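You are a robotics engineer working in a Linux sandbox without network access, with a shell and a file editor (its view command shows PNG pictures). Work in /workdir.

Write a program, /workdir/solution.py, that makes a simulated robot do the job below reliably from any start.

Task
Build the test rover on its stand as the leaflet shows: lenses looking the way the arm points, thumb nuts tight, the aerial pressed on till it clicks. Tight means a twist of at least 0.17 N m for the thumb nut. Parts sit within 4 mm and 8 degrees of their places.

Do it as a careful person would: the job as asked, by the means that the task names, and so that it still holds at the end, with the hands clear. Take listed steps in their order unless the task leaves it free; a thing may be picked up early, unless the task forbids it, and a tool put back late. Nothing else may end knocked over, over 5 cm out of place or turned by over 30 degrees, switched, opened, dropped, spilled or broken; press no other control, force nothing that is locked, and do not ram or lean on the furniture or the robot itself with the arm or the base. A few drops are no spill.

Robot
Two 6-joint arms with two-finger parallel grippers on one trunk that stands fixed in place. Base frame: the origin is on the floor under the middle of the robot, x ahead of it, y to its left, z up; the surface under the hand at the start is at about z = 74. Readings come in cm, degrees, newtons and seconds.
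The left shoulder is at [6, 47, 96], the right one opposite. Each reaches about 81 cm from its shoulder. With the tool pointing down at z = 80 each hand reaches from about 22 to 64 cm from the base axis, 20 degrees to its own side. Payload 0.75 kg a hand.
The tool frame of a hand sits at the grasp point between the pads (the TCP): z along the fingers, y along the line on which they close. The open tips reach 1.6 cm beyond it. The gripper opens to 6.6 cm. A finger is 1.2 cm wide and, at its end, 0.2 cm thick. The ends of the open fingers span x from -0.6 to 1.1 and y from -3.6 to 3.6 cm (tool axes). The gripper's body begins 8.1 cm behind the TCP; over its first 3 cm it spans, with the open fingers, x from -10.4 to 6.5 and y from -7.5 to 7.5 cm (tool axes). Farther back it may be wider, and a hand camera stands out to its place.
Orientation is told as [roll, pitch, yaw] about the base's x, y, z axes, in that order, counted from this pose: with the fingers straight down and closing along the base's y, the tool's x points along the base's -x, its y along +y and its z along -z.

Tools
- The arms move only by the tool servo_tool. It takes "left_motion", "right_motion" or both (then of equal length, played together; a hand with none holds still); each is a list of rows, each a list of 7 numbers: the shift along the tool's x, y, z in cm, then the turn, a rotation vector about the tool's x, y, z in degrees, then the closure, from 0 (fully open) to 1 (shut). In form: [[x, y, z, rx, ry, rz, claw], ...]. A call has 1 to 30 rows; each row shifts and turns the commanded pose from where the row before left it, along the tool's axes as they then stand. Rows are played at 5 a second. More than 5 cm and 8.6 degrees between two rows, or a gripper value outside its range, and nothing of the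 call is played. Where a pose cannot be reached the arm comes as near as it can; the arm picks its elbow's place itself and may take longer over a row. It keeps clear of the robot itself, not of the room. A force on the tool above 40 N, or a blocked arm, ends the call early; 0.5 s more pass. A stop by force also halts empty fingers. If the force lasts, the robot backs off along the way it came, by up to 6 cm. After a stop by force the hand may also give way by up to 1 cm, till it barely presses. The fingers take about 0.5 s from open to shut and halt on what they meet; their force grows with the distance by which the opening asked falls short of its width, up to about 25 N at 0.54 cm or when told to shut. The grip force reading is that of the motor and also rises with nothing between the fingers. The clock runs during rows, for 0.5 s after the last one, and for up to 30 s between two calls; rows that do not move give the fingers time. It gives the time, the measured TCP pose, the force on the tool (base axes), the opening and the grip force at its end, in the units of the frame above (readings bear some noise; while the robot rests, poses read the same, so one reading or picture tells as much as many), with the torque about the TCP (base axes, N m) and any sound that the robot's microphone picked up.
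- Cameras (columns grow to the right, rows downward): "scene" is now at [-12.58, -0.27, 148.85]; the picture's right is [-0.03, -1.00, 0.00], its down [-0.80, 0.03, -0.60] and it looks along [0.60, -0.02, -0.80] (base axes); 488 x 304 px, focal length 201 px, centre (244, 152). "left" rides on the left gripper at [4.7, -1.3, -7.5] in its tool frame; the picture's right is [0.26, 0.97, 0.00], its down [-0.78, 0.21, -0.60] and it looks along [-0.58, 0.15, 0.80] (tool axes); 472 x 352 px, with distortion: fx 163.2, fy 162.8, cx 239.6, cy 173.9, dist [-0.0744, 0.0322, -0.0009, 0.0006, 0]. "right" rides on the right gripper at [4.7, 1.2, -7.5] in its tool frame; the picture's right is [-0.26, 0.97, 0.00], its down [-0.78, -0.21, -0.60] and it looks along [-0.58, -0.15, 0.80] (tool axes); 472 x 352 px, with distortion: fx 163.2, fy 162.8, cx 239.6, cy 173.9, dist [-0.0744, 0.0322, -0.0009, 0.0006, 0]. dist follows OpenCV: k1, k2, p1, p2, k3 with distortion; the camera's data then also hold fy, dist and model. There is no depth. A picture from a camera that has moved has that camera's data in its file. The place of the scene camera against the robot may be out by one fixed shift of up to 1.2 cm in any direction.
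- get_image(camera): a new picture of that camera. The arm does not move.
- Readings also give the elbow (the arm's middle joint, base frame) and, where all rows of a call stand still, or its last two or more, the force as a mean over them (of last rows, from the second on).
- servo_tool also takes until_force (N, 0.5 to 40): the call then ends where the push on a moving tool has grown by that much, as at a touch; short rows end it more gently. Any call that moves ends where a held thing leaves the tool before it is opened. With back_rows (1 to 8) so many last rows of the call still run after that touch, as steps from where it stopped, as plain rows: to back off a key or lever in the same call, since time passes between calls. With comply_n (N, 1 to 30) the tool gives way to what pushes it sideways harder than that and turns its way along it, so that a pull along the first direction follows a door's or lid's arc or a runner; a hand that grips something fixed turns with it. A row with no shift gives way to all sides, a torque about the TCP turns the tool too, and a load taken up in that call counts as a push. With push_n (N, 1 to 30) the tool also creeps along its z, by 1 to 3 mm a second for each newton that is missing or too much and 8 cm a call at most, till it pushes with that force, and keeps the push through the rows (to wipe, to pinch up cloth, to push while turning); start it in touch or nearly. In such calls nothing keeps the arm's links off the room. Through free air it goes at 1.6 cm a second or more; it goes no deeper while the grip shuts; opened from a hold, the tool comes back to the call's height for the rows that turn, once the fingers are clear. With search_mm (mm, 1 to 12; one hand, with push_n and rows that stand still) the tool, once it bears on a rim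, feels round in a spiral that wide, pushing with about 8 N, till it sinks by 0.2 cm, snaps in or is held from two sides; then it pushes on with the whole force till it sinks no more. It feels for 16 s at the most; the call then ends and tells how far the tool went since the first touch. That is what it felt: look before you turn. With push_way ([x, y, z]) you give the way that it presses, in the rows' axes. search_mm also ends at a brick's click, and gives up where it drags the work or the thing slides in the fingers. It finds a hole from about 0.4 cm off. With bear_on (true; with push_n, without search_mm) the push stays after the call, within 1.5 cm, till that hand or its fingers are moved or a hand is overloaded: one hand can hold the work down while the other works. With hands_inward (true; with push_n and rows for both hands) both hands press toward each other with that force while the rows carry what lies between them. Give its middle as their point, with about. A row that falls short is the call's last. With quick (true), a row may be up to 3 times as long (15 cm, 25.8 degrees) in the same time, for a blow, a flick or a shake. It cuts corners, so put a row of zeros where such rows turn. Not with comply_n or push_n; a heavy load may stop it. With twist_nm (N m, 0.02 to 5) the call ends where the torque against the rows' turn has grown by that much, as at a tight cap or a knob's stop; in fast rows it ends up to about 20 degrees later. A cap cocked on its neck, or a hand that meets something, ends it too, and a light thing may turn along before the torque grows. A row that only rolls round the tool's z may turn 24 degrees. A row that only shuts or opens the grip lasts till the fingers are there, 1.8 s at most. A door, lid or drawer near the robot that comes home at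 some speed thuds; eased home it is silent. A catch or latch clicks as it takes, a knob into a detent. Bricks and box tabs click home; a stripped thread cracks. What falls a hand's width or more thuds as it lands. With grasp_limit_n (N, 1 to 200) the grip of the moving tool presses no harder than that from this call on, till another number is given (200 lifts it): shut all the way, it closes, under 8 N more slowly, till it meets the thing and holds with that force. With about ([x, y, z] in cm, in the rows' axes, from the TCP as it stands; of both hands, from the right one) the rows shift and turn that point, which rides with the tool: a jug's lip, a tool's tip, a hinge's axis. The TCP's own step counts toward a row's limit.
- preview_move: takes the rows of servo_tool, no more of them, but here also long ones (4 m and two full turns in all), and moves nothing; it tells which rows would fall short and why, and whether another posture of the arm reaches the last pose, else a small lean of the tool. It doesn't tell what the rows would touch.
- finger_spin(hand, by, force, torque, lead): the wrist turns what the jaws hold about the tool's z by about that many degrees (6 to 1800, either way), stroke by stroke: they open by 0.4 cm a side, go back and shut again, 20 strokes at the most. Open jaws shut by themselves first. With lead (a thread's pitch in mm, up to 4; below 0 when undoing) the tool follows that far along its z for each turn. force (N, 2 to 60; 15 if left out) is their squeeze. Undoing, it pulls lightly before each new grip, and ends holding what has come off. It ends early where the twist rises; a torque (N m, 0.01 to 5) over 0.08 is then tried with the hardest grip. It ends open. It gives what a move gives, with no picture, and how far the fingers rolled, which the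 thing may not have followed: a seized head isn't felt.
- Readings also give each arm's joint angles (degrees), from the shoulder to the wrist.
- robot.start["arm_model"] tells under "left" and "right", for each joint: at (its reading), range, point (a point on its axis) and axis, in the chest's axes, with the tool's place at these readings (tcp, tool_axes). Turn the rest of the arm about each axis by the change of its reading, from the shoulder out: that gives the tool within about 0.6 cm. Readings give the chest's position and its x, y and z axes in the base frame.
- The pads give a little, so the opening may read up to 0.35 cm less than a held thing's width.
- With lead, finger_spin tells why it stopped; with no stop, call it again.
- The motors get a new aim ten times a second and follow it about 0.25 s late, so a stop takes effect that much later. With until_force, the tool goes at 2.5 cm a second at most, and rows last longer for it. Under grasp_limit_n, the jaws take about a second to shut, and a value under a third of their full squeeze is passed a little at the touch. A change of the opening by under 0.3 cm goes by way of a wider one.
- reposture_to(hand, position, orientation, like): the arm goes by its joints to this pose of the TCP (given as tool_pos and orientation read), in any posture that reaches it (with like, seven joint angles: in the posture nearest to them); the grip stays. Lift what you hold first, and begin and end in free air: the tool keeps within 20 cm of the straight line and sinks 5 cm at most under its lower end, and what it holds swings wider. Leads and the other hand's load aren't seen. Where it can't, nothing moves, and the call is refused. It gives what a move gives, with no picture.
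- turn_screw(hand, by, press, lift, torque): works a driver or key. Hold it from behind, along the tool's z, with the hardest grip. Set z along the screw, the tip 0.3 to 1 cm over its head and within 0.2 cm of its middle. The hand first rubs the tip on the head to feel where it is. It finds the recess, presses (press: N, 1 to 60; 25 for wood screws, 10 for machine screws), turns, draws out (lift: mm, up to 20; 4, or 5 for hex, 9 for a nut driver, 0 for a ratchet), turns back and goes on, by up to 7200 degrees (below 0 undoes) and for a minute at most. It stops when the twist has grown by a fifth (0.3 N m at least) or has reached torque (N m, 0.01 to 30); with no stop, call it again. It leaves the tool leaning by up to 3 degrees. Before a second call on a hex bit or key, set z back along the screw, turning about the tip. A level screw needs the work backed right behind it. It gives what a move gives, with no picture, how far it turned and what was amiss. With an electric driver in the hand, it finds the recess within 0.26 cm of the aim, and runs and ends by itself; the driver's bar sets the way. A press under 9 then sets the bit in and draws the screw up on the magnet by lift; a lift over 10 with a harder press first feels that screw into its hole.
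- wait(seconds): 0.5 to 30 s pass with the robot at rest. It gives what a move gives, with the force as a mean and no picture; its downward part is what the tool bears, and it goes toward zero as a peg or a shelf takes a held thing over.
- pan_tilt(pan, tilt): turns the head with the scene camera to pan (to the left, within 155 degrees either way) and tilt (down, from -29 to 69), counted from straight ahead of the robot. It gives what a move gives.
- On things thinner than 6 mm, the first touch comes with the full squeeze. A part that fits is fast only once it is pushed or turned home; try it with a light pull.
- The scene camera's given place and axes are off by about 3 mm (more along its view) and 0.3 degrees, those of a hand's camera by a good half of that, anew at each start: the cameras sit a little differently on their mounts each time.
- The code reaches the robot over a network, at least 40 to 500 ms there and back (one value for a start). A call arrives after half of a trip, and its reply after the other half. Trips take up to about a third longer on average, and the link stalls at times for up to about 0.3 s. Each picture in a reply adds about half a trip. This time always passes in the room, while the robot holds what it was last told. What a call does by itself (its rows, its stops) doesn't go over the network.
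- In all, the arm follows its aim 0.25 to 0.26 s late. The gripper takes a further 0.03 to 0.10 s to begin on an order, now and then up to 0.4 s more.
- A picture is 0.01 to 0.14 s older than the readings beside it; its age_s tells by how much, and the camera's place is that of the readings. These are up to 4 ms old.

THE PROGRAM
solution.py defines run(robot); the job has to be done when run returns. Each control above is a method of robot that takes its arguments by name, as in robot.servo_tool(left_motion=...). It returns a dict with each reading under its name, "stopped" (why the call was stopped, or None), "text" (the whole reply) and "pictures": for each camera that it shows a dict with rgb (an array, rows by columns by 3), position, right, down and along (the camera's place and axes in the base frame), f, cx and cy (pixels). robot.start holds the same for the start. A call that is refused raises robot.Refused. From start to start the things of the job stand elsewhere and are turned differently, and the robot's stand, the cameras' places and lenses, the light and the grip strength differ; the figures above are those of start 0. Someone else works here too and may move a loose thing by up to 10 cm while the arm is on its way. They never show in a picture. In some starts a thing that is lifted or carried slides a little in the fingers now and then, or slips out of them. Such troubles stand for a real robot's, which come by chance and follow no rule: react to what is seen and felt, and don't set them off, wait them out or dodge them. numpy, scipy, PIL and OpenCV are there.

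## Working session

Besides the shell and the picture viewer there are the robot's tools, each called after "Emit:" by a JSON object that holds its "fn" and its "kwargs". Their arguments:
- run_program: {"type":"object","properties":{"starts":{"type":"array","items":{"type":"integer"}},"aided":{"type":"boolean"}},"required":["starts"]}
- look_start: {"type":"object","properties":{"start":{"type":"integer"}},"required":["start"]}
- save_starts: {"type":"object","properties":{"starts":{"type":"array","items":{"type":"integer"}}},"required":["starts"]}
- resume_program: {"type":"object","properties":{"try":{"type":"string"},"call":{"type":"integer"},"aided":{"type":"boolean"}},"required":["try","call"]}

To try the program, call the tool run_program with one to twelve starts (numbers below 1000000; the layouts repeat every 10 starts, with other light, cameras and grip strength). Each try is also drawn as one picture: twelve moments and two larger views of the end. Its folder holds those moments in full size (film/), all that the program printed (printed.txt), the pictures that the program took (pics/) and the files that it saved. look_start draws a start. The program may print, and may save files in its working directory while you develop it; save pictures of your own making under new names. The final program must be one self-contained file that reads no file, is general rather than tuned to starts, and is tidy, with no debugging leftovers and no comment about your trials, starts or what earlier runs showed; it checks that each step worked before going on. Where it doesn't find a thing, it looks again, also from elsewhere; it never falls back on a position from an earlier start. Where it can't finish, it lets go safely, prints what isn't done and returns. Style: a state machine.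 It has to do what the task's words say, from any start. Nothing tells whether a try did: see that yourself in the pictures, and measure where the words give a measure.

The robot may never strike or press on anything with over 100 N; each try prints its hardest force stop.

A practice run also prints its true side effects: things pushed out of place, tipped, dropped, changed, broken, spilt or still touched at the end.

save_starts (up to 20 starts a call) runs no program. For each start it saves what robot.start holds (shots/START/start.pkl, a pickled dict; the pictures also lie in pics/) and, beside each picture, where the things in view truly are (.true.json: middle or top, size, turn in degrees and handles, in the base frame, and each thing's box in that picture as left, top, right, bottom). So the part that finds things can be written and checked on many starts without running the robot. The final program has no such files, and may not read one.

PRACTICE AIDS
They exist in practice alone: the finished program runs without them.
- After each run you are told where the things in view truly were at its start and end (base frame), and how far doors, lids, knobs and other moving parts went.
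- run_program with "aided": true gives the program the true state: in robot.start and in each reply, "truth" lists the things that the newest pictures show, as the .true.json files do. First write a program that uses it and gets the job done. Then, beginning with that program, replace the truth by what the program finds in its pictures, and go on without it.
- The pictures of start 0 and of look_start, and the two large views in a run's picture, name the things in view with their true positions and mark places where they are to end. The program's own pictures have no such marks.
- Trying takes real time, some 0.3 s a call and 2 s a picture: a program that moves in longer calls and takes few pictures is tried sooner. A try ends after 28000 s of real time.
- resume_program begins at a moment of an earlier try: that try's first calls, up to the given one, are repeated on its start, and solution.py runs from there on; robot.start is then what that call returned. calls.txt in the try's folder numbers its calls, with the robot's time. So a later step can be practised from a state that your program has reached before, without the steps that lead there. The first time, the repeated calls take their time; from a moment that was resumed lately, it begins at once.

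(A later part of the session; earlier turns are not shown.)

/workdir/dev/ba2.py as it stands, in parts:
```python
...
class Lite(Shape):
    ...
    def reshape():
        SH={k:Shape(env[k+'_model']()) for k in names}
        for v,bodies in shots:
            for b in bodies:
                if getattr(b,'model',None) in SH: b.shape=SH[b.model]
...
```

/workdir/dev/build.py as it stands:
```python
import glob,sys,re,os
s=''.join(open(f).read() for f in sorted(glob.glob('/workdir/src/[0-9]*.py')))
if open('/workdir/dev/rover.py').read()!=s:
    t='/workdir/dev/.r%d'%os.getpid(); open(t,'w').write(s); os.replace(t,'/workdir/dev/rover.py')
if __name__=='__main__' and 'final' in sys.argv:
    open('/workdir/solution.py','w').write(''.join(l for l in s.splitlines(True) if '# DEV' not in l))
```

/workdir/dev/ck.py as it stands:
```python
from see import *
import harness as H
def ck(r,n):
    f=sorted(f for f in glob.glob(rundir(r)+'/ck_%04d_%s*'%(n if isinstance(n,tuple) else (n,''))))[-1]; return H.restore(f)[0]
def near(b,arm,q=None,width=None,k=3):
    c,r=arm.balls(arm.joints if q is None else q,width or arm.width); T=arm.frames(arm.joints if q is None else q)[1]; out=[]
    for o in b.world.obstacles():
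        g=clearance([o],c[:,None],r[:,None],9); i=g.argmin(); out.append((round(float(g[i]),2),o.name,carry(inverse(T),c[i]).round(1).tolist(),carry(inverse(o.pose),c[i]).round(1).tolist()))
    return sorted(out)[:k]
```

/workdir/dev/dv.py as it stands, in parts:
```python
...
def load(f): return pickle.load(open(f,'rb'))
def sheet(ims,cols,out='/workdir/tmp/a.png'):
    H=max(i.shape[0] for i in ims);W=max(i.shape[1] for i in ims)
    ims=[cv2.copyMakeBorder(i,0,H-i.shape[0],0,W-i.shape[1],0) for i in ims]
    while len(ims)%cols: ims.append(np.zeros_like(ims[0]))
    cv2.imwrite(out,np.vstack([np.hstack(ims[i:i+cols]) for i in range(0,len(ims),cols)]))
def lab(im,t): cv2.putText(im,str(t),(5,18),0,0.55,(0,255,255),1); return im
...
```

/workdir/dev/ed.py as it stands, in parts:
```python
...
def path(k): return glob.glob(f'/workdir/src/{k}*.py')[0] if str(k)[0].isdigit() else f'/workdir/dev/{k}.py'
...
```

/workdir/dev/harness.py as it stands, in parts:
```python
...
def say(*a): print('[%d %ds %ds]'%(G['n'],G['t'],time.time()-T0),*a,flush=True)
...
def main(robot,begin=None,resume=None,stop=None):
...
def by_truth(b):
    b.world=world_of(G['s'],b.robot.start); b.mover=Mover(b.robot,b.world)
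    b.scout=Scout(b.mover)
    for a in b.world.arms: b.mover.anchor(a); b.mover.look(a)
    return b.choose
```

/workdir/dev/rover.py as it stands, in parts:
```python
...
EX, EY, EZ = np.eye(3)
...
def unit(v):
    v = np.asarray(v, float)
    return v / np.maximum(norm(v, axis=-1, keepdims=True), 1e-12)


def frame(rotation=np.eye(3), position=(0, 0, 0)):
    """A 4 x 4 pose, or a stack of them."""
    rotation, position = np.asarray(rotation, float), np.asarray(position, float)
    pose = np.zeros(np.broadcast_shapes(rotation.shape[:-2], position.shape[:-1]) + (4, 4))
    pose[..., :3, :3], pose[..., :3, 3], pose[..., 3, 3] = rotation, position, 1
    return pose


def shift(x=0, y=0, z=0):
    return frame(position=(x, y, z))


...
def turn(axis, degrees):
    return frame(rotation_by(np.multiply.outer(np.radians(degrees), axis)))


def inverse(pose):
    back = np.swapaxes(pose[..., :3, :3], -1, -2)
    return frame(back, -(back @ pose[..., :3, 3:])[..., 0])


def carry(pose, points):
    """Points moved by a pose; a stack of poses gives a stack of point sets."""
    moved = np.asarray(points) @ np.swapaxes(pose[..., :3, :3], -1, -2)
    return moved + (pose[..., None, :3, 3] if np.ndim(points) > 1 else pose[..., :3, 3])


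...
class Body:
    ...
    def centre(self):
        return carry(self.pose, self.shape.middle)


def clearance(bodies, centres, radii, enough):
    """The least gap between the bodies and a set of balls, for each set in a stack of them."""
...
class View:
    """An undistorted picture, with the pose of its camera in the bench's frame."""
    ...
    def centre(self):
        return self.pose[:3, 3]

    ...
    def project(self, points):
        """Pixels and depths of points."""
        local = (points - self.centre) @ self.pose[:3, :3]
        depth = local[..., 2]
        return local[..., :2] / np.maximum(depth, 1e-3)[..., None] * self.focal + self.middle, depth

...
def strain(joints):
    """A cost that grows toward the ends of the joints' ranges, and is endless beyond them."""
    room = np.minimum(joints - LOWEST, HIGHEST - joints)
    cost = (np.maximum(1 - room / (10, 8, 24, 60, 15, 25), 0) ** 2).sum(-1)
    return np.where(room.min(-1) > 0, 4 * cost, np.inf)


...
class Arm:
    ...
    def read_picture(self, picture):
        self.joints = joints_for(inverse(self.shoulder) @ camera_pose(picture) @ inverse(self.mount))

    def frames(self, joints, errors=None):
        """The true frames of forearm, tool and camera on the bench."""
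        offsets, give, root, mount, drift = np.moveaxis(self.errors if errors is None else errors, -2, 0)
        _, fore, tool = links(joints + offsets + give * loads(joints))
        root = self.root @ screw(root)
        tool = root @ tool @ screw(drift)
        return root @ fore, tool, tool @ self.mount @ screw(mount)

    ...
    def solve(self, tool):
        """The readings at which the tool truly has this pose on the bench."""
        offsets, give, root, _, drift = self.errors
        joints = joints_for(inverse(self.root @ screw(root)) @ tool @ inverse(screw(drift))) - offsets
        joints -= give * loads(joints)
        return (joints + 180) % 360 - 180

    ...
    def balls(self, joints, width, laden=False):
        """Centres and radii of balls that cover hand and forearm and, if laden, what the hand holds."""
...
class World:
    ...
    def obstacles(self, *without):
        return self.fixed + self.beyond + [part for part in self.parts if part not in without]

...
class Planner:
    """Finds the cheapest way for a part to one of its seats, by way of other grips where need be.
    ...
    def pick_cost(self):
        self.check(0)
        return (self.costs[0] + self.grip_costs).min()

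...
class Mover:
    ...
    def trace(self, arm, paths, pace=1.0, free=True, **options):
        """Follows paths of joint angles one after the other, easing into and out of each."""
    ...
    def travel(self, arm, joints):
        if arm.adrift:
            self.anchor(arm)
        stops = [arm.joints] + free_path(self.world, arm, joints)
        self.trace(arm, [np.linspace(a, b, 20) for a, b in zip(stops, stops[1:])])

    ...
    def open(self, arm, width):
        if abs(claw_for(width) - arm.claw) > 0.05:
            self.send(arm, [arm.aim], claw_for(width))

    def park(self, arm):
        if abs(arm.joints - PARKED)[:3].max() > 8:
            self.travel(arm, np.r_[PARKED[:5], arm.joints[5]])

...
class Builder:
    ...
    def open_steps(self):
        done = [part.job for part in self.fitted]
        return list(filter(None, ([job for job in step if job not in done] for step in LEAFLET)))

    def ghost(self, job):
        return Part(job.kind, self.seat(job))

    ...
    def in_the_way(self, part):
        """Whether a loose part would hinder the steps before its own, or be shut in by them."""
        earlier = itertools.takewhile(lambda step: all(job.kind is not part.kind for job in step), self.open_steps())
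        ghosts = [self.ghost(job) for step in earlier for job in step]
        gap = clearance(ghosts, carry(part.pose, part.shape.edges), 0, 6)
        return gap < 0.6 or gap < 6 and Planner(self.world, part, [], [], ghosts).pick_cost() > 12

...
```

```bash
cd /workdir; cat src/50_arm.py src/65_find.py
```

```text
# ---------------------------------------------------------------- the arms

UPPER_ARM, FOREARM, HAND, ELBOW_SET = 30.59, 30.0, 19.98, 11.25
LOWEST = np.array([-100, -95, 24, -165, 10, -168])
HIGHEST = np.array([100, 67, 150, 165, 121, 168])
PARKED = np.array([0, -25, 100, 0, 100, 0.])
WIDE_OPEN = 6.6
# A joint stays this far behind its aim for friction, and by so much for each N m of weight.
FRICTION = np.array([0.25, 0.65, 0.5, 0.15, 0.15, 0.35])
SAG = np.array([0, -0.08, 0.03, 0, -0.5, 0])
# A joint pulls with so many N m for each degree that it is off its aim.
STIFFNESS = np.array([1.2, 3, 3, 0.85, 1, 0.25])


def links(joints):
    """The frames of upper arm, forearm and tool, counted from the shoulder."""
    waist, shoulder, elbow, roll, wrist, spin = np.moveaxis(joints, -1, 0)
    upper = turn(EZ, waist) @ turn(EY, shoulder + ELBOW_SET)
    fore = upper @ shift(z=UPPER_ARM) @ turn(EY, elbow - ELBOW_SET) @ turn(EZ, roll)
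    return upper, fore, fore @ shift(z=FOREARM) @ turn(EY, wrist) @ turn(EZ, spin) @ shift(z=HAND)


def joints_for(tool):
    """The joint angles that bring the tool to a pose, or stretch the arm toward it."""
    x, y, z = np.moveaxis(tool[..., :3, 3] - HAND * tool[..., :3, 2], -1, 0)
    span = np.sqrt(x * x + y * y + z * z)
    waist, slant = np.arctan2(y, x), np.arccos(z / span)
    upper, fore = (np.arccos(np.clip((a * a + span * span - b * b) / (2 * a * span), -1, 1))
                   for a, b in ((UPPER_ARM, FOREARM), (FOREARM, UPPER_ARM)))
    upper, fore = slant - upper - np.radians(ELBOW_SET), slant + fore
    x, y, z = np.moveaxis(tool[..., :3, :3], (-2, -1), (0, 1))
    x, y = np.cos(waist) * x + np.sin(waist) * y, np.cos(waist) * y - np.sin(waist) * x
    x, z = np.cos(fore) * x - np.sin(fore) * z, np.sin(fore) * x + np.cos(fore) * z
    return np.degrees(np.stack([waist, upper, fore - upper, np.arctan2(y[2], x[2]),
                                np.arccos(np.clip(z[2], -1, 1)), np.arctan2(z[1], -z[0])], -1))


def loads(joints):
    """The torques of the arm's own weight on its joints, in N m."""
    waist, shoulder, elbow, roll, wrist, _ = np.radians(np.moveaxis(joints, -1, 0))
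    out, up = np.sin(shoulder + elbow), np.cos(shoulder + elbow)
    on_elbow = 3.4 * out + 0.8 * (out * np.cos(wrist) + up * np.sin(wrist) * np.cos(roll))
    return np.stack([0 * waist, on_elbow + 5.7 * np.sin(shoulder + np.radians(ELBOW_SET)), on_elbow,
                     -0.8 * out * np.sin(wrist) * np.sin(roll),
                     0.8 * (up * np.sin(wrist) + out * np.cos(wrist) * np.cos(roll)), 0 * waist], -1)


def strain(joints):
    """A cost that grows toward the ends of the joints' ranges, and is endless beyond them."""
    room = np.minimum(joints - LOWEST, HIGHEST - joints)
    cost = (np.maximum(1 - room / (10, 8, 24, 60, 15, 25), 0) ** 2).sum(-1)
    return np.where(room.min(-1) > 0, 4 * cost, np.inf)


def finger_balls():
    balls = []
    for z in (1.5, 1.1, 0.6, 0, -0.7, -1.5, -2.5, -3.7, -5.2, -7):
        radius = min(0.12 + 0.155 * (1.65 - z), 1.3)
        back, front = min(-0.5, -0.4 + 0.17 * z), min(0.9 + 0.32 * (1.65 - z), 3.1)
        for x in np.linspace(back + radius, front - radius, 3 if z > -2 else 2):
            balls.append((x, 1.15 * radius, z, 1.15 * radius))
    return np.array(balls)


FINGER_BALLS = finger_balls()
HAND_BALLS = np.array(
    [(x, y, -10, 2.3) for x in (-1.3, 1.3) for y in (-5.7, -2.9, 0, 2.9, 5.7)]
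    + [(5, y, -8.7, 2) for y in (-1.2, 1.2)] + [(-8.3, y, -11.8, 3) for y in (-1, 1)]
    + [(-4.6, 0, -12.5, 3), (0, 0, -13.5, 4), (0, 0, -17, 3.8), (0, 0, -20, 3.8)])
FOREARM_BALLS = np.array([(0, 0, z, 3.8) for z in (0, 5, 10, 15, 20, 25)])


def hand_balls(width):
    """Balls (x, y, z, radius) that cover the hand at this opening, in the tool's frame."""
    finger = FINGER_BALLS + (0, width / 2, 0, 0)
    return np.vstack([finger, finger * (1, -1, 1, 1), HAND_BALLS])


def camera_pose(picture):
    axes = np.transpose([picture["right"], picture["down"], picture["along"]])
    return frame(Rotation.from_matrix(axes).as_matrix(), picture["position"])


class Arm:
    """One arm: its readings, and the errors by which its true pose differs from them.

    The rows of `errors` are the joints' offsets, their give under load, and twists of the arm's
    root, of the camera on its mount and of the tool. The last holds only near the present posture.
    """

    DRIFT = spread(0.35, 0.1)
    DOUBT = block_diag(np.diag([1, 1, 1, 9, 4, 7]), np.diag([1e-6, 0.01, 0.03, 0.5, 0.5, 1e-6]),
                       spread(0.5, 1.1), spread(0.2, 0.17), DRIFT)

    def __init__(self, side, start, base):
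        self.side, self.shoulder = side, shift(6, 47 if side == "left" else -47, 96)
        self.root, self.errors = base @ self.shoulder, np.zeros((5, 6))
        self.read(start)
        self.mount = inverse(self.shoulder @ links(self.joints)[2]) @ camera_pose(start["pictures"][side])
        self.aim, self.claw, self.bias = self.joints, 0.0, np.zeros(6)
        self.seen_at, self.adrift = self.joints, True
        self.part = self.grip = None

    def read(self, reply):
        angles = Rotation.from_euler("xyz", reply[self.side + "_orientation"], degrees=True)
        tool = frame(angles.as_matrix() * (-1, 1, -1), reply[self.side + "_tool_pos"])
        self.joints = joints_for(inverse(self.shoulder) @ tool)
        self.width = reply[self.side + "_gripper_width"]

    def read_picture(self, picture):
        self.joints = joints_for(inverse(self.shoulder) @ camera_pose(picture) @ inverse(self.mount))

    def frames(self, joints, errors=None):
        """The true frames of forearm, tool and camera on the bench."""
        offsets, give, root, mount, drift = np.moveaxis(self.errors if errors is None else errors, -2, 0)
        _, fore, tool = links(joints + offsets + give * loads(joints))
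        root = self.root @ screw(root)
        tool = root @ tool @ screw(drift)
        return root @ fore, tool, tool @ self.mount @ screw(mount)

    @property
    def tool(self):
        return self.frames(self.joints)[1]

    def solve(self, tool):
        """The readings at which the tool truly has this pose on the bench."""
        offsets, give, root, _, drift = self.errors
        joints = joints_for(inverse(self.root @ screw(root)) @ tool @ inverse(screw(drift))) - offsets
        joints -= give * loads(joints)
        return (joints + 180) % 360 - 180

    def aim_for(self, joints, change):
        """The aim that brings joints, which move by this change, to these angles."""
        return joints + SAG * loads(joints) + self.bias + FRICTION * np.tanh(change / (0.3 * FRICTION))

    @property
    def lean(self):
        """How far the aim is from the middle of the band in which friction holds the joints."""
        return self.aim - self.aim_for(self.joints, 0)

    def learn_bias(self, change):
        """Takes note of where a motion through free air has left the joints."""
        moved = abs(change) > 0.3 * FRICTION
        expected = np.where(moved, FRICTION * np.sign(change), np.clip(self.lean, -FRICTION, FRICTION))
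        self.bias = np.clip(self.bias + self.lean - expected, -1.2, 1.2)

    def sway(self, link, pivot):
        """How the tool (1) or the camera (2) twists about a pivot with each of the errors."""
        nudged = self.errors + 1e-5 * np.eye(30).reshape(30, 5, 6)
        motions = self.frames(self.joints, nudged)[link] @ inverse(self.frames(self.joints)[link])
        return np.c_[motions[:, (2, 0, 1), (1, 2, 0)], carry(motions, pivot) - pivot].T / 1e-5

    def balls(self, joints, width, laden=False):
        """Centres and radii of balls that cover hand and forearm and, if laden, what the hand holds."""
        fore, tool, _ = self.frames(joints)
        hand = hand_balls(width)
        if laden and self.part:
            hand = np.vstack([hand, np.pad(carry(inverse(self.grip), self.part.shape.hull), ((0, 0), (0, 1)))])
        return (np.concatenate([carry(tool, hand[:, :3]), carry(fore, FOREARM_BALLS[:, :3])], -2),
                np.r_[hand[:, 3], FOREARM_BALLS[:, 3]])


# ---------------------------------------------------------------- finding things

# For each paint, as logarithms against the mat: brightness, red less green, yellow less blue;
# then the scatter of the brightness, and that of the colour along and across its own hue.
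TINTS = np.array([
    (0, 0.1, 0.2, 1.5, 1, 1), (-0.05, 0, 0, 0.3, 0.025, 0.02), (0.42, 0.05, 0.11, 0.2, 0.025, 0.025),
    (0.4, 0.07, 0.13, 0.4, 0.04, 0.025), (0.4, 0.06, 0.09, 0.45, 0.035, 0.025), (-1, 0.06, 0.09, 0.6, 0.045, 0.03),
    (0.15, 0.25, 1.1, 0.5, 0.5, 0.06), (0.2, 0.21, 1.1, 0.5, 0.35, 0.06), (0, 0.58, 1, 0.6, 0.45, 0.12),
    (-0.5, 1.15, 0.7, 0.45, 0.35, 0.1), (-0.35, -0.7, 0.28, 0.45, 0.32, 0.07), (-0.1, -0.3, -0.6, 0.4, 0.3, 0.06),
    (-0.25, -0.1, -0.5, 0.5, 0.38, 0.05), (-0.1, 0.11, 0.21, 0.4, 0.15, 0.04), (-0.35, 0.065, 0.1, 0.2, 0.03, 0.025)])
GREY = np.array([0.055, 0.1])
LOOSE, VIEWED = spread(5, 0.35), spread(0.2, 0.15)
Sighting = namedtuple("Sighting", "score sure backing pose doubt")


def find_bench(picture, bodies):
    """The pose of the robot's base on the bench, from the yellow stand in the scene camera's picture."""
    camera = camera_pose(picture)
    view, found = View(picture, camera), []
    _, red, yellow = np.moveaxis(view.tones, -1, 0)
    _, _, stats, middles = cv2.connectedComponentsWithStats(np.uint8((yellow > 0.2) & (abs(red) < 0.4 * yellow)))
    for ray in view.rays(middles[1 + np.argsort(-stats[1:, 4])[:4]]):
        stand = camera[:3, 3] + ray * (MAT_HEIGHT + 4 - camera[2, 3]) / ray[2]
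        for _ in range(3):
            view.pose = shift(*STAND_AT, 4) @ shift(*-stand) @ camera
            Fit([view], spread((0.3, 0.3, 2), (2, 3, 1))).run(Contour(view, bodies, (), 1, 6))
            contour = Fit([view], spread((0.1, 0.1, 1), 1)).run(Contour(view, bodies, (), 1, 6))
            found.append((contour.backing()[0] + contour.backing(bodies[1])[0], camera @ inverse(view.pose)))
        backing, bench = max(found, key=lambda pair: pair[0])
        if backing > 1.1:
            return inverse(frame((upright(bench[:3, 2]) @ bench)[:3, :3], bench[:3, 3]))
    return None


class Evidence:
    """The odds of each paint at every other pixel of a view, and what known bodies put there."""

    def __init__(self, view, bodies):
        self.view, self.bodies = view, []
        self.rays = view.rays(np.moveaxis(np.mgrid[:view.size[1]:2, :view.size[0]:2][::-1], 0, -1) + 0.5)
        self.depth = np.where(view.open[::2, ::2], np.inf, 0)
        self.paint = np.full(self.depth.shape, UNKNOWN)
        for body in bodies:
            self.cover(body)
        light = np.log(cv2.resize(np.float32(view.rgb), self.depth.shape[::-1], interpolation=cv2.INTER_AREA) + 10)
        tint, plain = light @ MIX.T, np.isin(self.paint, (MAT, TABLE, WHITE))
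        tint -= np.median(np.vstack([tint[0, :1], tint[plain] - TINTS[self.paint[plain], :3]]), axis=0)
        odds = []
        for mean, scatter in TINTS.reshape(-1, 2, 3):
            a, b = unit(mean[1:] - GREY)
            off = (tint - np.float32(mean)) @ np.float32(np.array([EX, (0, a, -b), (0, b, a)]) / scatter)
            odds.append((1 + (off * off).sum(-1) / 7) ** -5 / np.float32(scatter.prod()))
        self.odds = np.log(odds / np.max(odds, axis=0) + 0.03)
        self.odds[UNKNOWN] = -0.7

    def cast(self, body):
        """The pixels at which a body would show, with its depths and paints there."""
        sight = body.centre - self.view.centre
        room = sight @ sight - body.shape.radius ** 2
        rows, columns = np.nonzero((self.rays @ sight > np.sqrt(abs(room))) | (room < 0))
        scene = Scene([body], self.view.centre)
        depth, met = scene.cast(self.rays[rows, columns])
        front = depth < self.depth[rows, columns]
        return (rows[front], columns[front]), depth[front], scene.paint[met[front]]

    def cover(self, body):
        where, depth, paint = self.cast(body)
        self.depth[where], self.paint[where] = depth, paint
        self.bodies.append(body)

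    def gains(self, paint, where):
        return self.odds[(paint, *where)] - self.odds[(self.paint[where], *where)]

    def quick_scores(self, shape, poses):
        """How much better each pose of a shape explains the colours, less what spills over its outline."""
        directions, points, paints, areas = shape.sights
        local = np.float32(inverse(self.view.pose) @ poses)
        sight = np.einsum("ni,nij->nj", carry(local, shape.middle), local[:, :3, :3])
        nearest = (sight @ directions.T).argmin(1)
        x, y, z = (local[:, :3, :3] @ points[nearest] + local[:, :3, 3:]).swapaxes(0, 1)
        where = tuple(np.clip((v / np.maximum(z, 0.1) * self.view.focal + middle + 0.5) / 2, 0, size - 1).astype(int)
                      for v, middle, size in zip((y, x), self.view.middle[::-1].tolist(), self.depth.shape))
        gains = self.gains(paints[nearest], where) * (np.sqrt(x * x + y * y + z * z) < self.depth[where] + 0.3)
        return (gains[:, :60].mean(1) - 0.8 * np.maximum(gains[:, 60:], 0).mean(1)) * areas[nearest]

    def seeds(self, kind, count):
        """Poses in which a part would show its paints at pixels that nothing explains yet."""
        shape, pixels = kind.shape, tuple(np.indices(self.depth.shape))
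        points, _, paints = shape.faces
        own, ground = np.unique(paints), self.view.centre[:2] - self.rays[..., :2] * (self.view.centre[2] - 2) / self.rays[..., 2:]
        near = (ground > TABLE_SPAN[0]).all(-1) & (ground < TABLE_SPAN[1]).all(-1) & (self.rays[..., 2] < -0.3)
        odd = np.array([cv2.erode(np.uint8(near & (self.depth > 0) & (self.gains(paint, pixels) > 0.6)), np.ones((2, 2)))
                        for paint in own])
        if not odd.any():
            return np.zeros((0, 4, 4))
        blobs = cv2.connectedComponents(odd.reshape(-1, odd.shape[2]))[1][odd.reshape(-1, odd.shape[2]) > 0]
        paint, rows, columns = np.nonzero(odd)
        weights = np.bincount(blobs)[blobs] ** -0.3 * self.gains(own[paint], (rows, columns)) ** 2
        weights /= np.bincount(paint, weights)[paint]
        chosen = RANDOM.choice(len(blobs), count, p=weights / weights.sum())
        spots = np.array([RANDOM.choice(points[paints == each], count) for each in own])[paint[chosen], range(count)]
        beds, chances = shape.beds
        lying, manner = beds[RANDOM.choice(len(beds), count, p=chances)], RANDOM.random(count)
        lying[manner < 0.3] = shift(z=-shape.low[2])
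        lying[manner > 0.8] = screw(RANDOM.normal((0, 0, 0, 0, 0, 4), (0.5, 0.5, 0, 0, 0, 3), (count, 6))[manner > 0.8]) @ lying[manner > 0.8]
        poses = frame(position=np.outer(RANDOM.random(count) < 0.3, -EZ)) @ turn(EZ, RANDOM.uniform(0, 360, count)) @ lying
        spots, rays = (poses @ np.c_[spots, np.ones(count)][..., None])[:, :3, 0], self.rays[rows[chosen], columns[chosen]]
        return frame(position=self.view.centre - spots + rays * (spots - self.view.centre)[:, 2:] / rays[:, 2:]) @ poses


def ground_under(points):
    return np.where(((points[..., :2] > MAT_SPAN[0]) & (points[..., :2] < MAT_SPAN[1])).all(-1), 0, -1)


def distinct(kind, poses, count, degrees=35):
    """The first so many poses that differ from those before them."""
    centres, left, chosen = carry(poses, kind.shape.middle), np.ones(len(poses), bool), []
    while left.any() and len(chosen) < count:
        chosen.append(left.argmax())
        angles = angle_between((poses[chosen[-1]] @ kind.twins)[:, None], poses).min(0)
        left &= (angles > degrees) | (norm(centres - centres[chosen[-1]], axis=1) > kind.shape.radius / 2)
    return poses[chosen]


def flipped(shape, pose):
    return pose @ shift(*shape.middle) @ turn(np.eye(3), 180) @ shift(*-shape.middle)


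def likely_poses(kind, seeds, evidence):
    """The poses that explain the colours best, from seeds that are improved in rounds."""
    shape = kind.shape

    def scores(poses):
        corners = carry(poses, shape.hull[:25])
        gaps = (corners[..., 2] - ground_under(corners)).min(1)
        total = sum(each.quick_scores(shape, poses) for each in evidence)
        return total - abs(total) * np.interp(gaps, (-2, -0.3, 0.3, 1.5, 12), (1, 0, 0, 0.1, 0.2))

    if not len(seeds):
        return seeds
    poses = seeds[np.argsort(-scores(seeds))[:600]]
    for size, count in ((1, 24), (0.8, 20), (0.6, 16), (0.5, 12), (0.35, 10), (0.25, 8), (0.15, 8)):
        poses = distinct(kind, poses, count)
        twists = size * RANDOM.normal(0, (0.12, 0.12, 0.25, 0.6, 0.6, 0.3), (len(poses), 50, 6))
        twists[:, 0], twists[:, :20, (0, 1, 5)] = 0, 0
        centres = frame(position=carry(poses, shape.middle))[:, None]
        tries = centres @ screw(twists) @ inverse(centres) @ poses[:, None]
        merits = scores(tries.reshape(-1, 4, 4)).reshape(len(poses), -1)
        poses = tries[range(len(poses)), merits.argmax(1)][np.argsort(-merits.max(1))]
    return distinct(kind, poses, 4)


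def at_rest(kind, pose):
    """The pose near this one in which the part sits in its holder or lies flat, if there is one."""
    centre = carry(pose, kind.shape.middle)
    for home in kind.homes:
        homes = home @ kind.twins
        if norm(carry(home, kind.shape.middle) - centre) < 1 and angle_between(homes, pose).min() < 47:
            return homes[angle_between(homes, pose).argmin()]
    beds, chances = kind.shape.beds
    ups = beds[:, 2, :3] @ pose[:3, :3].T
    for up in ups[(chances > 0.02) & (ups[:, 2] > 0.96)]:
        flat = shift(*centre) @ upright(up) @ shift(*-centre) @ pose
        points = carry(flat, kind.shape.edges)
        lowest, levels = points[:, 2].min(), ground_under(points[points[:, 2] < points[:, 2].min() + 0.1])
        if abs(lowest - levels.max()) < 0.7 and np.mean(levels == levels.max()) > 0.5:
            return shift(z=levels.max() - lowest) @ flat
    return None


def examine(kind, pose, doubt, evidence):
    """Fits a part's edges from this pose on, and tells how well the pictures bear it out."""
    part = Part(kind, pose)
    fit = Fit([part] + [each.view for each in evidence], block_diag(doubt, *[VIEWED] * len(evidence)))
    for reach, shares, finest in ((7, (1, 0.7, 0.5), 1), (4, (2, 1, 0.5), 0.9), (3, (1, 0), 0.8)):
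        contours = [Contour(each.view, [part], each.bodies, reach) for each in evidence]
        fit.settle(contours, shares, finest)
    score, tally, pose = 0, np.zeros(5), part.pose
    shown = [inverse(each.view.pose) @ pose for each in evidence]
    fit.undo()
    for each, contour, local in zip(evidence, contours, shown):
        where, _, paint = each.cast(Part(kind, each.view.pose @ local))
        gain, (backing, count) = each.gains(paint, where).sum(), contour.backing()
        score += gain + 8 * (contour.support - 0.4) @ (0.4 + 0.6 * contour.contrast)
        tally += backing * count, count, each.odds[(paint, *where)].sum(), gain, len(paint)
    backing, (odds, gain) = tally[0] / (tally[1] + 3), tally[2:4] / (tally[4] + 5)
    DEV.append((backing, odds, gain, tally[1]))  # DEV
    points, normals, _ = kind.shape.faces
    buried = np.mean(clearance(evidence[0].bodies[1:], carry(pose, points - 0.1 * normals)[::10, None], 0, 1) < 0)
    sure = backing > 0.6 and odds > -1.3 and gain > max(2.4 - 3 * backing, 0) and buried < 0.2
    return Sighting(score * (1 - buried), sure, backing, pose, fit.doubt[:6, :6])


def sight(kind, evidence, expected=()):
    """The best sighting of one more part of this kind, or None."""
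    found, shape = [], kind.shape

    def clearest(pose):
        merits = [each.quick_scores(shape, pose[None])[0] / norm(each.view.centre - pose[:3, 3]) for each in evidence]
        return [evidence[n] for n in np.argsort(merits)[-3:] if merits[n] > 0]

    def consider(poses):
        for pose, some in zip(poses, map(clearest, poses)):
            if some:
                loose = examine(kind, pose, LOOSE, some)
                found.append(loose._replace(score=0.85 * loose.score))
                rest = at_rest(kind, loose.pose)
                if rest is not None:
                    still = examine(kind, rest, RESTING, some)
                    found.append(still._replace(score=still.score * (1.1 if rest[2, 2] > 0.99 else 1)))

    def best():
        return max(found, key=lambda sighting: (sighting.sure, sighting.score), default=None)

    for home, some in zip(kind.homes, map(clearest, kind.homes)):
        sighting = some and examine(kind, home, RESTING, some)
        if sighting and sighting.sure:
            found.append(sighting._replace(score=1.2 * sighting.score))
            if sighting.backing > 0.75:
                return sighting
    consider(expected)
    consider(likely_poses(kind, np.concatenate([each.seeds(kind, 6000 // len(evidence)) for each in evidence]), evidence))
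    if found:
        pivots = frame(position=RANDOM.uniform(shape.low, shape.high, (80, 1, 3)))
        turned = best().pose @ pivots @ frame(Rotation.create_group("O").as_matrix()[1:]) @ inverse(pivots)
        consider(likely_poses(kind, turned.reshape(-1, 4, 4), clearest(best().pose) or evidence))
        consider(flipped(shape, best().pose))
    return best()
DEV = []  # DEV
```

```bash
cd /workdir/dev; cat > /tmp/t.py <<'E'
from ck import *
b=ck('022_start0',(27,'choose'))
for p in b.loose:
    earlier = itertools.takewhile(lambda step: all(job.kind is not p.kind for job in step), b.open_steps())
    ghosts = [b.ghost(job) for step in earlier for job in step]
    gap = clearance(ghosts, carry(p.pose, p.shape.edges), 0, 20)
    t=time.time()
    print(p.name,p.centre.round(1),round(float(gap),1),Planner(b.world, p, [], [], ghosts).pick_cost(),Planner(b.world, p, [], []).pick_cost(),b.in_the_way(p),round(time.time()-t,2))
E
sed -i 's/^from ck import \*/from ck import *; import time/' /tmp/t.py; ./py /tmp/t.py
```

```text
chassis [-14.1  31.4   3.2] 20.0 0.2767670750617981 0.2767670750617981 False 0.22
deck [  4.4 -34.1   1.3] 8.8 1.7940388023853302 1.7940388023853302 False 0.09
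solar wing [ -8.7 -24.5   1.7] 7.3 4.46392685174942 2.3051689863204956 False 0.14
solar wing [ -8.8 -39.    1.7] 17.3 2.576910376548767 2.576910376548767 False 0.07
wheel leg [ 0.8 32.   5.4] 19.6 0.27875086665153503 0.27875086665153503 False 0.17
wheel leg [ 7.3 24.1  5.3] 12.0 0.7114596962928772 0.7114596962928772 False 0.05
wheel leg [ 7.3 32.   5.3] 19.8 0.4555475115776062 0.4555475115776062 False 0.06
wheel leg [-2.5 49.4  3.7] 20.0 0.275221049785614 0.275221049785614 False 0.08
wheel leg [-5.5 21.6  3.8] 9.2 7.778349816799164 7.778349816799164 False 0.11
battery [-11.4 -10.6   1.5] -1.3 inf 0.8152870535850525 True 0.1
computer [-17.7 -35.7   1.5] 20.0 1.5453518629074097 1.5453518629074097 False 0.11
coring arm [-20.2 -16.    0.9] 8.0 3.7136425971984863 3.7136425971984863 False 0.17
dish [-23.7  -4.1   1. ] 10.0 2.2535611987113953 2.2535611987113953 False 0.33
mast [-17.   16.    5.7] 7.3 0.7322788834571838 0.7117964029312134 False 0.4
red aerial [-17.   -7.9   4. ] 5.0 2.442543864250183 2.258963108062744 False 0.49
camera head [-21.9   6.3   1.6] 8.3 0.39584073424339294 0.3949474096298218 False 0.16
thumb nut [12.1  2.   0.5] 0.8 inf inf True 0.22
thumb nut [  7.7 -11.6   0.9] -0.1 inf 2.158707559108734 True 0.12
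```

```bash
cd /workdir; ls runs/025_start0/film | head -20; ls runs/025_start0 | grep -v "^ck_\|^p0"; cat dev/sf.py
```

```text
00_325s.png
01_344s.png
02_383s.png
03_404s.png
04_427s.png
05_450s.png
06_499s.png
07_526s.png
08_554s.png
09_584s.png
10_648s.png
11_680s.png
calls.txt
film
film.png
moves.pkl
pics
printed.txt
solution.py
# sf.py run x,y,z half : crops of all survey views round a point, with found parts
from see import *
ims=[]
for spec in sys.argv[1:]:
    r,p,h=spec.split(':'); run=rundir(r); p=np.array(eval(p),float); parts=[Part(KINDS[n],T) for n,T in load(run+'/found.pkl')]; c=[]
    for i in range(1,13):
        if not os.path.exists(run+'/p%03d.pkl'%i): continue
        v,_=pic(run,i); px,d=v.project(p)
        if d>1 and v.shows(px): c.append((norm(v.centre-p),i,v))
    for _,i,v in sorted(c)[:3]: ims.append(lab(overlay(v,W.fixed+parts,S=6,crop=(p,abs(float(h)),250),dots=float(h)>0),i))
sheet(ims,6)
```

```bash
cd /workdir; python3 -c "
from PIL import Image
import glob
fs=sorted(glob.glob('runs/025_start0/film/*.png')); print(Image.open(fs[0]).size)
ims=[Image.open(fs[i]) for i in (1,3,5,7)]
w,h=ims[0].size
c=Image.new('RGB',(2*w,2*h))
for i,m in enumerate(ims): c.paste(m,(i%2*w,i//2*h))
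c.save('tmp/a.png')"; ls runs/009_start43 | head -20; ls runs/017_start3 | head -30
```

```text
(640, 400)
calls.txt
film
film.png
pics
printed.txt
solution.py
v001_right_head.pkl
v001_right_head.png
v002_right_head.pkl
v002_right_head.png
v003_right_bat.pkl
v003_right_bat.png
v004_right_bat.pkl
v004_right_bat.png
v005_scene.pkl
v005_scene.png
v006_left_grip.pkl
v006_left_grip.png
v007_scene.pkl
v007_scene.png
calls.txt
film
film.png
moves.pkl
p001.pkl
p002.pkl
p003.pkl
p004.pkl
p005.pkl
p006.pkl
p007.pkl
p008.pkl
p009.pkl
p010.pkl
pics
printed.txt
solution.py
```

View /workdir/tmp/a.png

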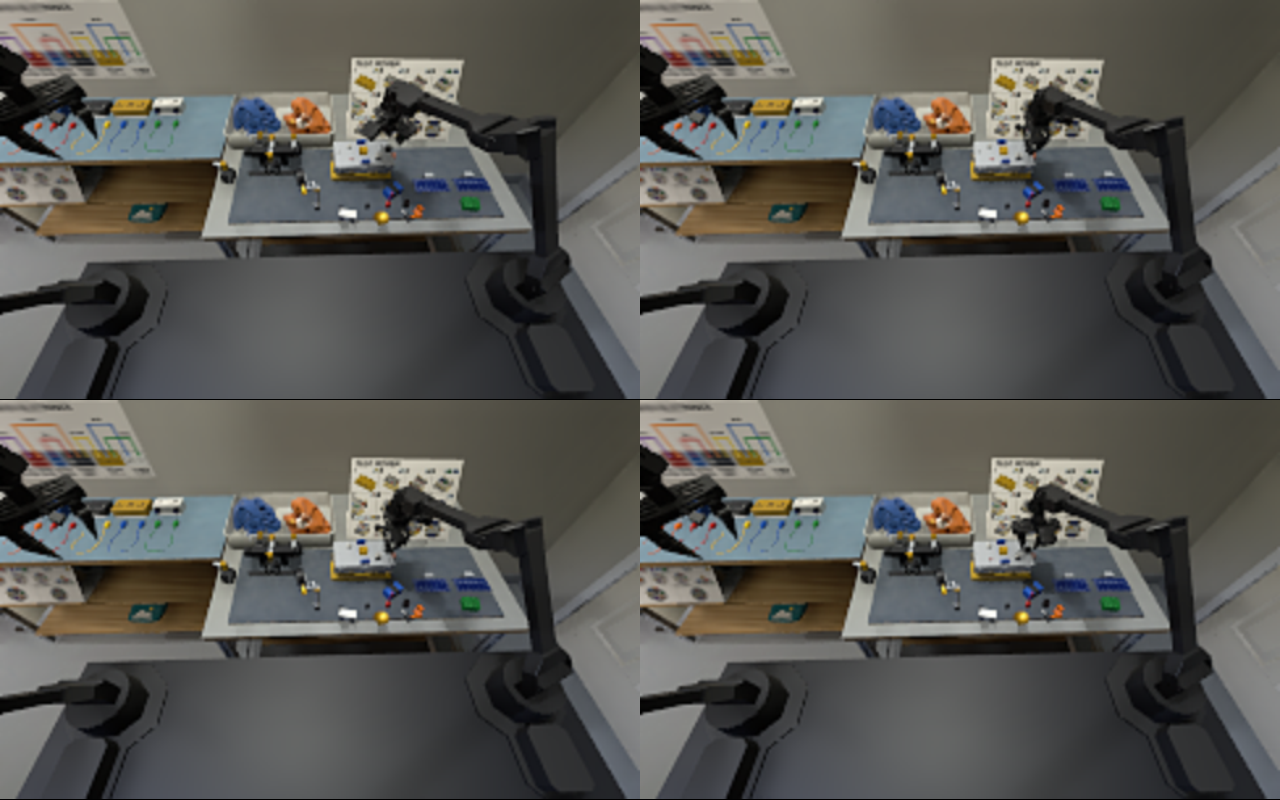

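```bash
cd /workdir/dev; ./py build.py; cat > /workdir/solution.py <<'E'
import sys; sys.path.insert(0,'/workdir/dev')
from harness import *
def test(b):
    by_truth(b); l,r=b.world.arms; m=b.mover
    m.park(l); m.park(r)
    p=np.array([-14,6,28.])
    T=shift(*p)@turn(EZ,80)@turn(EY,120)
    qs=[r.solve(T@turn(EZ,a)) for a in (0,90,180,270)]
    say(np.round(qs))
    c=carry(T,np.array([0,0,-9.]))
    C=frame(Rotation.random(20000,random_state=1).as_matrix(),c)@shift(z=-24)@turn(EX,-18); q=l.solve(C@inverse(l.mount)); d=unit(C[:,:3,3]-c)
    cost=strain(q)+10*abs(d@T[:3,2])+3*(1-d[:,2])
    m.travel(r,qs[0]); m.open(r,3.5)
    for i in np.argsort(cost)[:300]:
        if np.isfinite(cost[i]) and clearance(b.world.obstacles(),*l.balls(q[i],6.6),3)>1.5:
            say(d[i],d[i]@T[:3,2],cost[i]); m.travel(l,q[i]); break
    for a in (-160,-120,-80,-40,0,40,80,120,160):
        m.trace(r,[np.linspace(r.joints,np.r_[qs[0][:5],a],10)])
        pic=b.robot.get_image(camera='left')['pictures']['left']; l.read_picture(pic)
        pickle.dump(dict(pic=pic,cam=l.frames(l.joints)[2],tool=r.tool,width=r.width),open('g%d.pkl'%((a+160)//40),'wb'))
    return b.report
def run(robot): main(robot,test)
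E
```

```text
(no output)
```

Emit:
{"fn": "run_program", "kwargs": {"starts": [0]}}

```text
start 0: the program ran to its end; ended at 38 s after 27 calls; force stops 0; side effects: none; picture: runs/026_start0/film.png
truly, at the start (base frame, cm): rover chassis middle [41.9, 15.0, 78.1], turned -90.0 degrees; wheel leg middle [66.8, 22.6, 79.9], turned -7.0 degrees; wheel leg middle [56.8, 15.7, 80.4], turned -90.0 degrees; wheel leg middle [50.5, 5.3, 78.9], turned -174.0 degrees; wheel leg middle [53.5, 33.0, 78.8], turned -22.0 degrees; wheel leg middle [63.2, 15.7, 80.4], turned 90.0 degrees; wheel leg middle [63.2, 7.7, 80.4], turned 90.0 degrees; rover battery middle [44.5, -26.9, 76.5], turned -56.0 degrees; rover computer middle [38.3, -52.0, 76.5], turned 82.0 degrees; rover deck middle [60.5, -50.3, 76.3], turned -90.0 degrees; solar wing middle [47.3, -40.8, 76.7], turned -90.0 degrees; solar wing middle [47.3, -55.3, 76.7], turned -90.0 degrees; camera mast middle [39.0, -0.3, 80.8], turned -90.0 degrees; camera head middle [34.1, -10.0, 76.7], turned 167.0 degrees; dish aerial middle [32.3, -20.4, 76.3], turned -112.0 degrees; coring arm middle [35.8, -32.2, 75.9], turned 116.0 degrees
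truly, at the end (base frame, cm): rover chassis middle [41.9, 15.0, 78.1], turned -90.0 degrees; wheel leg middle [66.8, 22.6, 79.9], turned -7.0 degrees; wheel leg middle [56.8, 15.7, 80.4], turned -90.0 degrees; wheel leg middle [50.5, 5.3, 78.9], turned -174.0 degrees; wheel leg middle [53.5, 33.0, 78.8], turned -22.0 degrees; wheel leg middle [63.2, 15.7, 80.4], turned 90.0 degrees; wheel leg middle [63.2, 7.7, 80.4], turned 90.0 degrees; rover battery middle [44.5, -26.9, 76.5], turned -56.0 degrees; rover computer middle [38.3, -52.0, 76.5], turned 82.0 degrees; rover deck middle [60.5, -50.3, 76.3], turned -90.0 degrees; solar wing middle [47.3, -40.8, 76.7], turned -90.0 degrees; solar wing middle [47.3, -55.3, 76.7], turned -90.0 degrees; camera mast middle [39.0, -0.3, 80.8], turned -90.0 degrees; camera head middle [34.1, -10.0, 76.7], turned 167.0 degrees; dish aerial middle [32.3, -20.4, 76.3], turned -112.0 degrees; coring arm middle [35.8, -32.2, 75.9], turned 116.0 degrees
```

```bash
cd /workdir/dev; cat > /tmp/t.py <<'E'
from see import *
ims=[]
for i in range(9):
    d=load('/workdir/runs/026_start0/g%d.pkl'%i); v=View(d['pic'],d['cam']); T=d['tool']
    # rectify: plane through tool axis facing the camera
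    e=carry(inverse(T),v.centre); n=unit(np.r_[e[:2],0]); u=np.cross(EZ,n)
    a,z=np.meshgrid(np.arange(-13,13,1/16),np.arange(-18,4,1/16))
    P=carry(T,a[...,None]*u+z[...,None]*EZ); px,_=v.project(P.reshape(-1,3)); px=np.float32(px).reshape(*a.shape,2)
    im=cv2.remap(np.uint8(255*(v.rgb/255.)**.55),px[...,0],px[...,1],cv2.INTER_CUBIC)
    for x,y,zz,r in HAND_BALLS:
        c=np.array([x,y,zz]); s=(e@n)/((e-c)@n); q=e+(c-e)*s
        cv2.circle(im,(int((q@u+13)*16),int((q[2]+18)*16)),int(r*s*16),(0,255,0),1)
    ims.append(lab(im,'%d az %.0f z %.0f'%(i,np.degrees(np.arctan2(e[1],e[0])),e[2])))
sheet(ims,3)
E
./py /tmp/t.py
```

```text
(no output)
```

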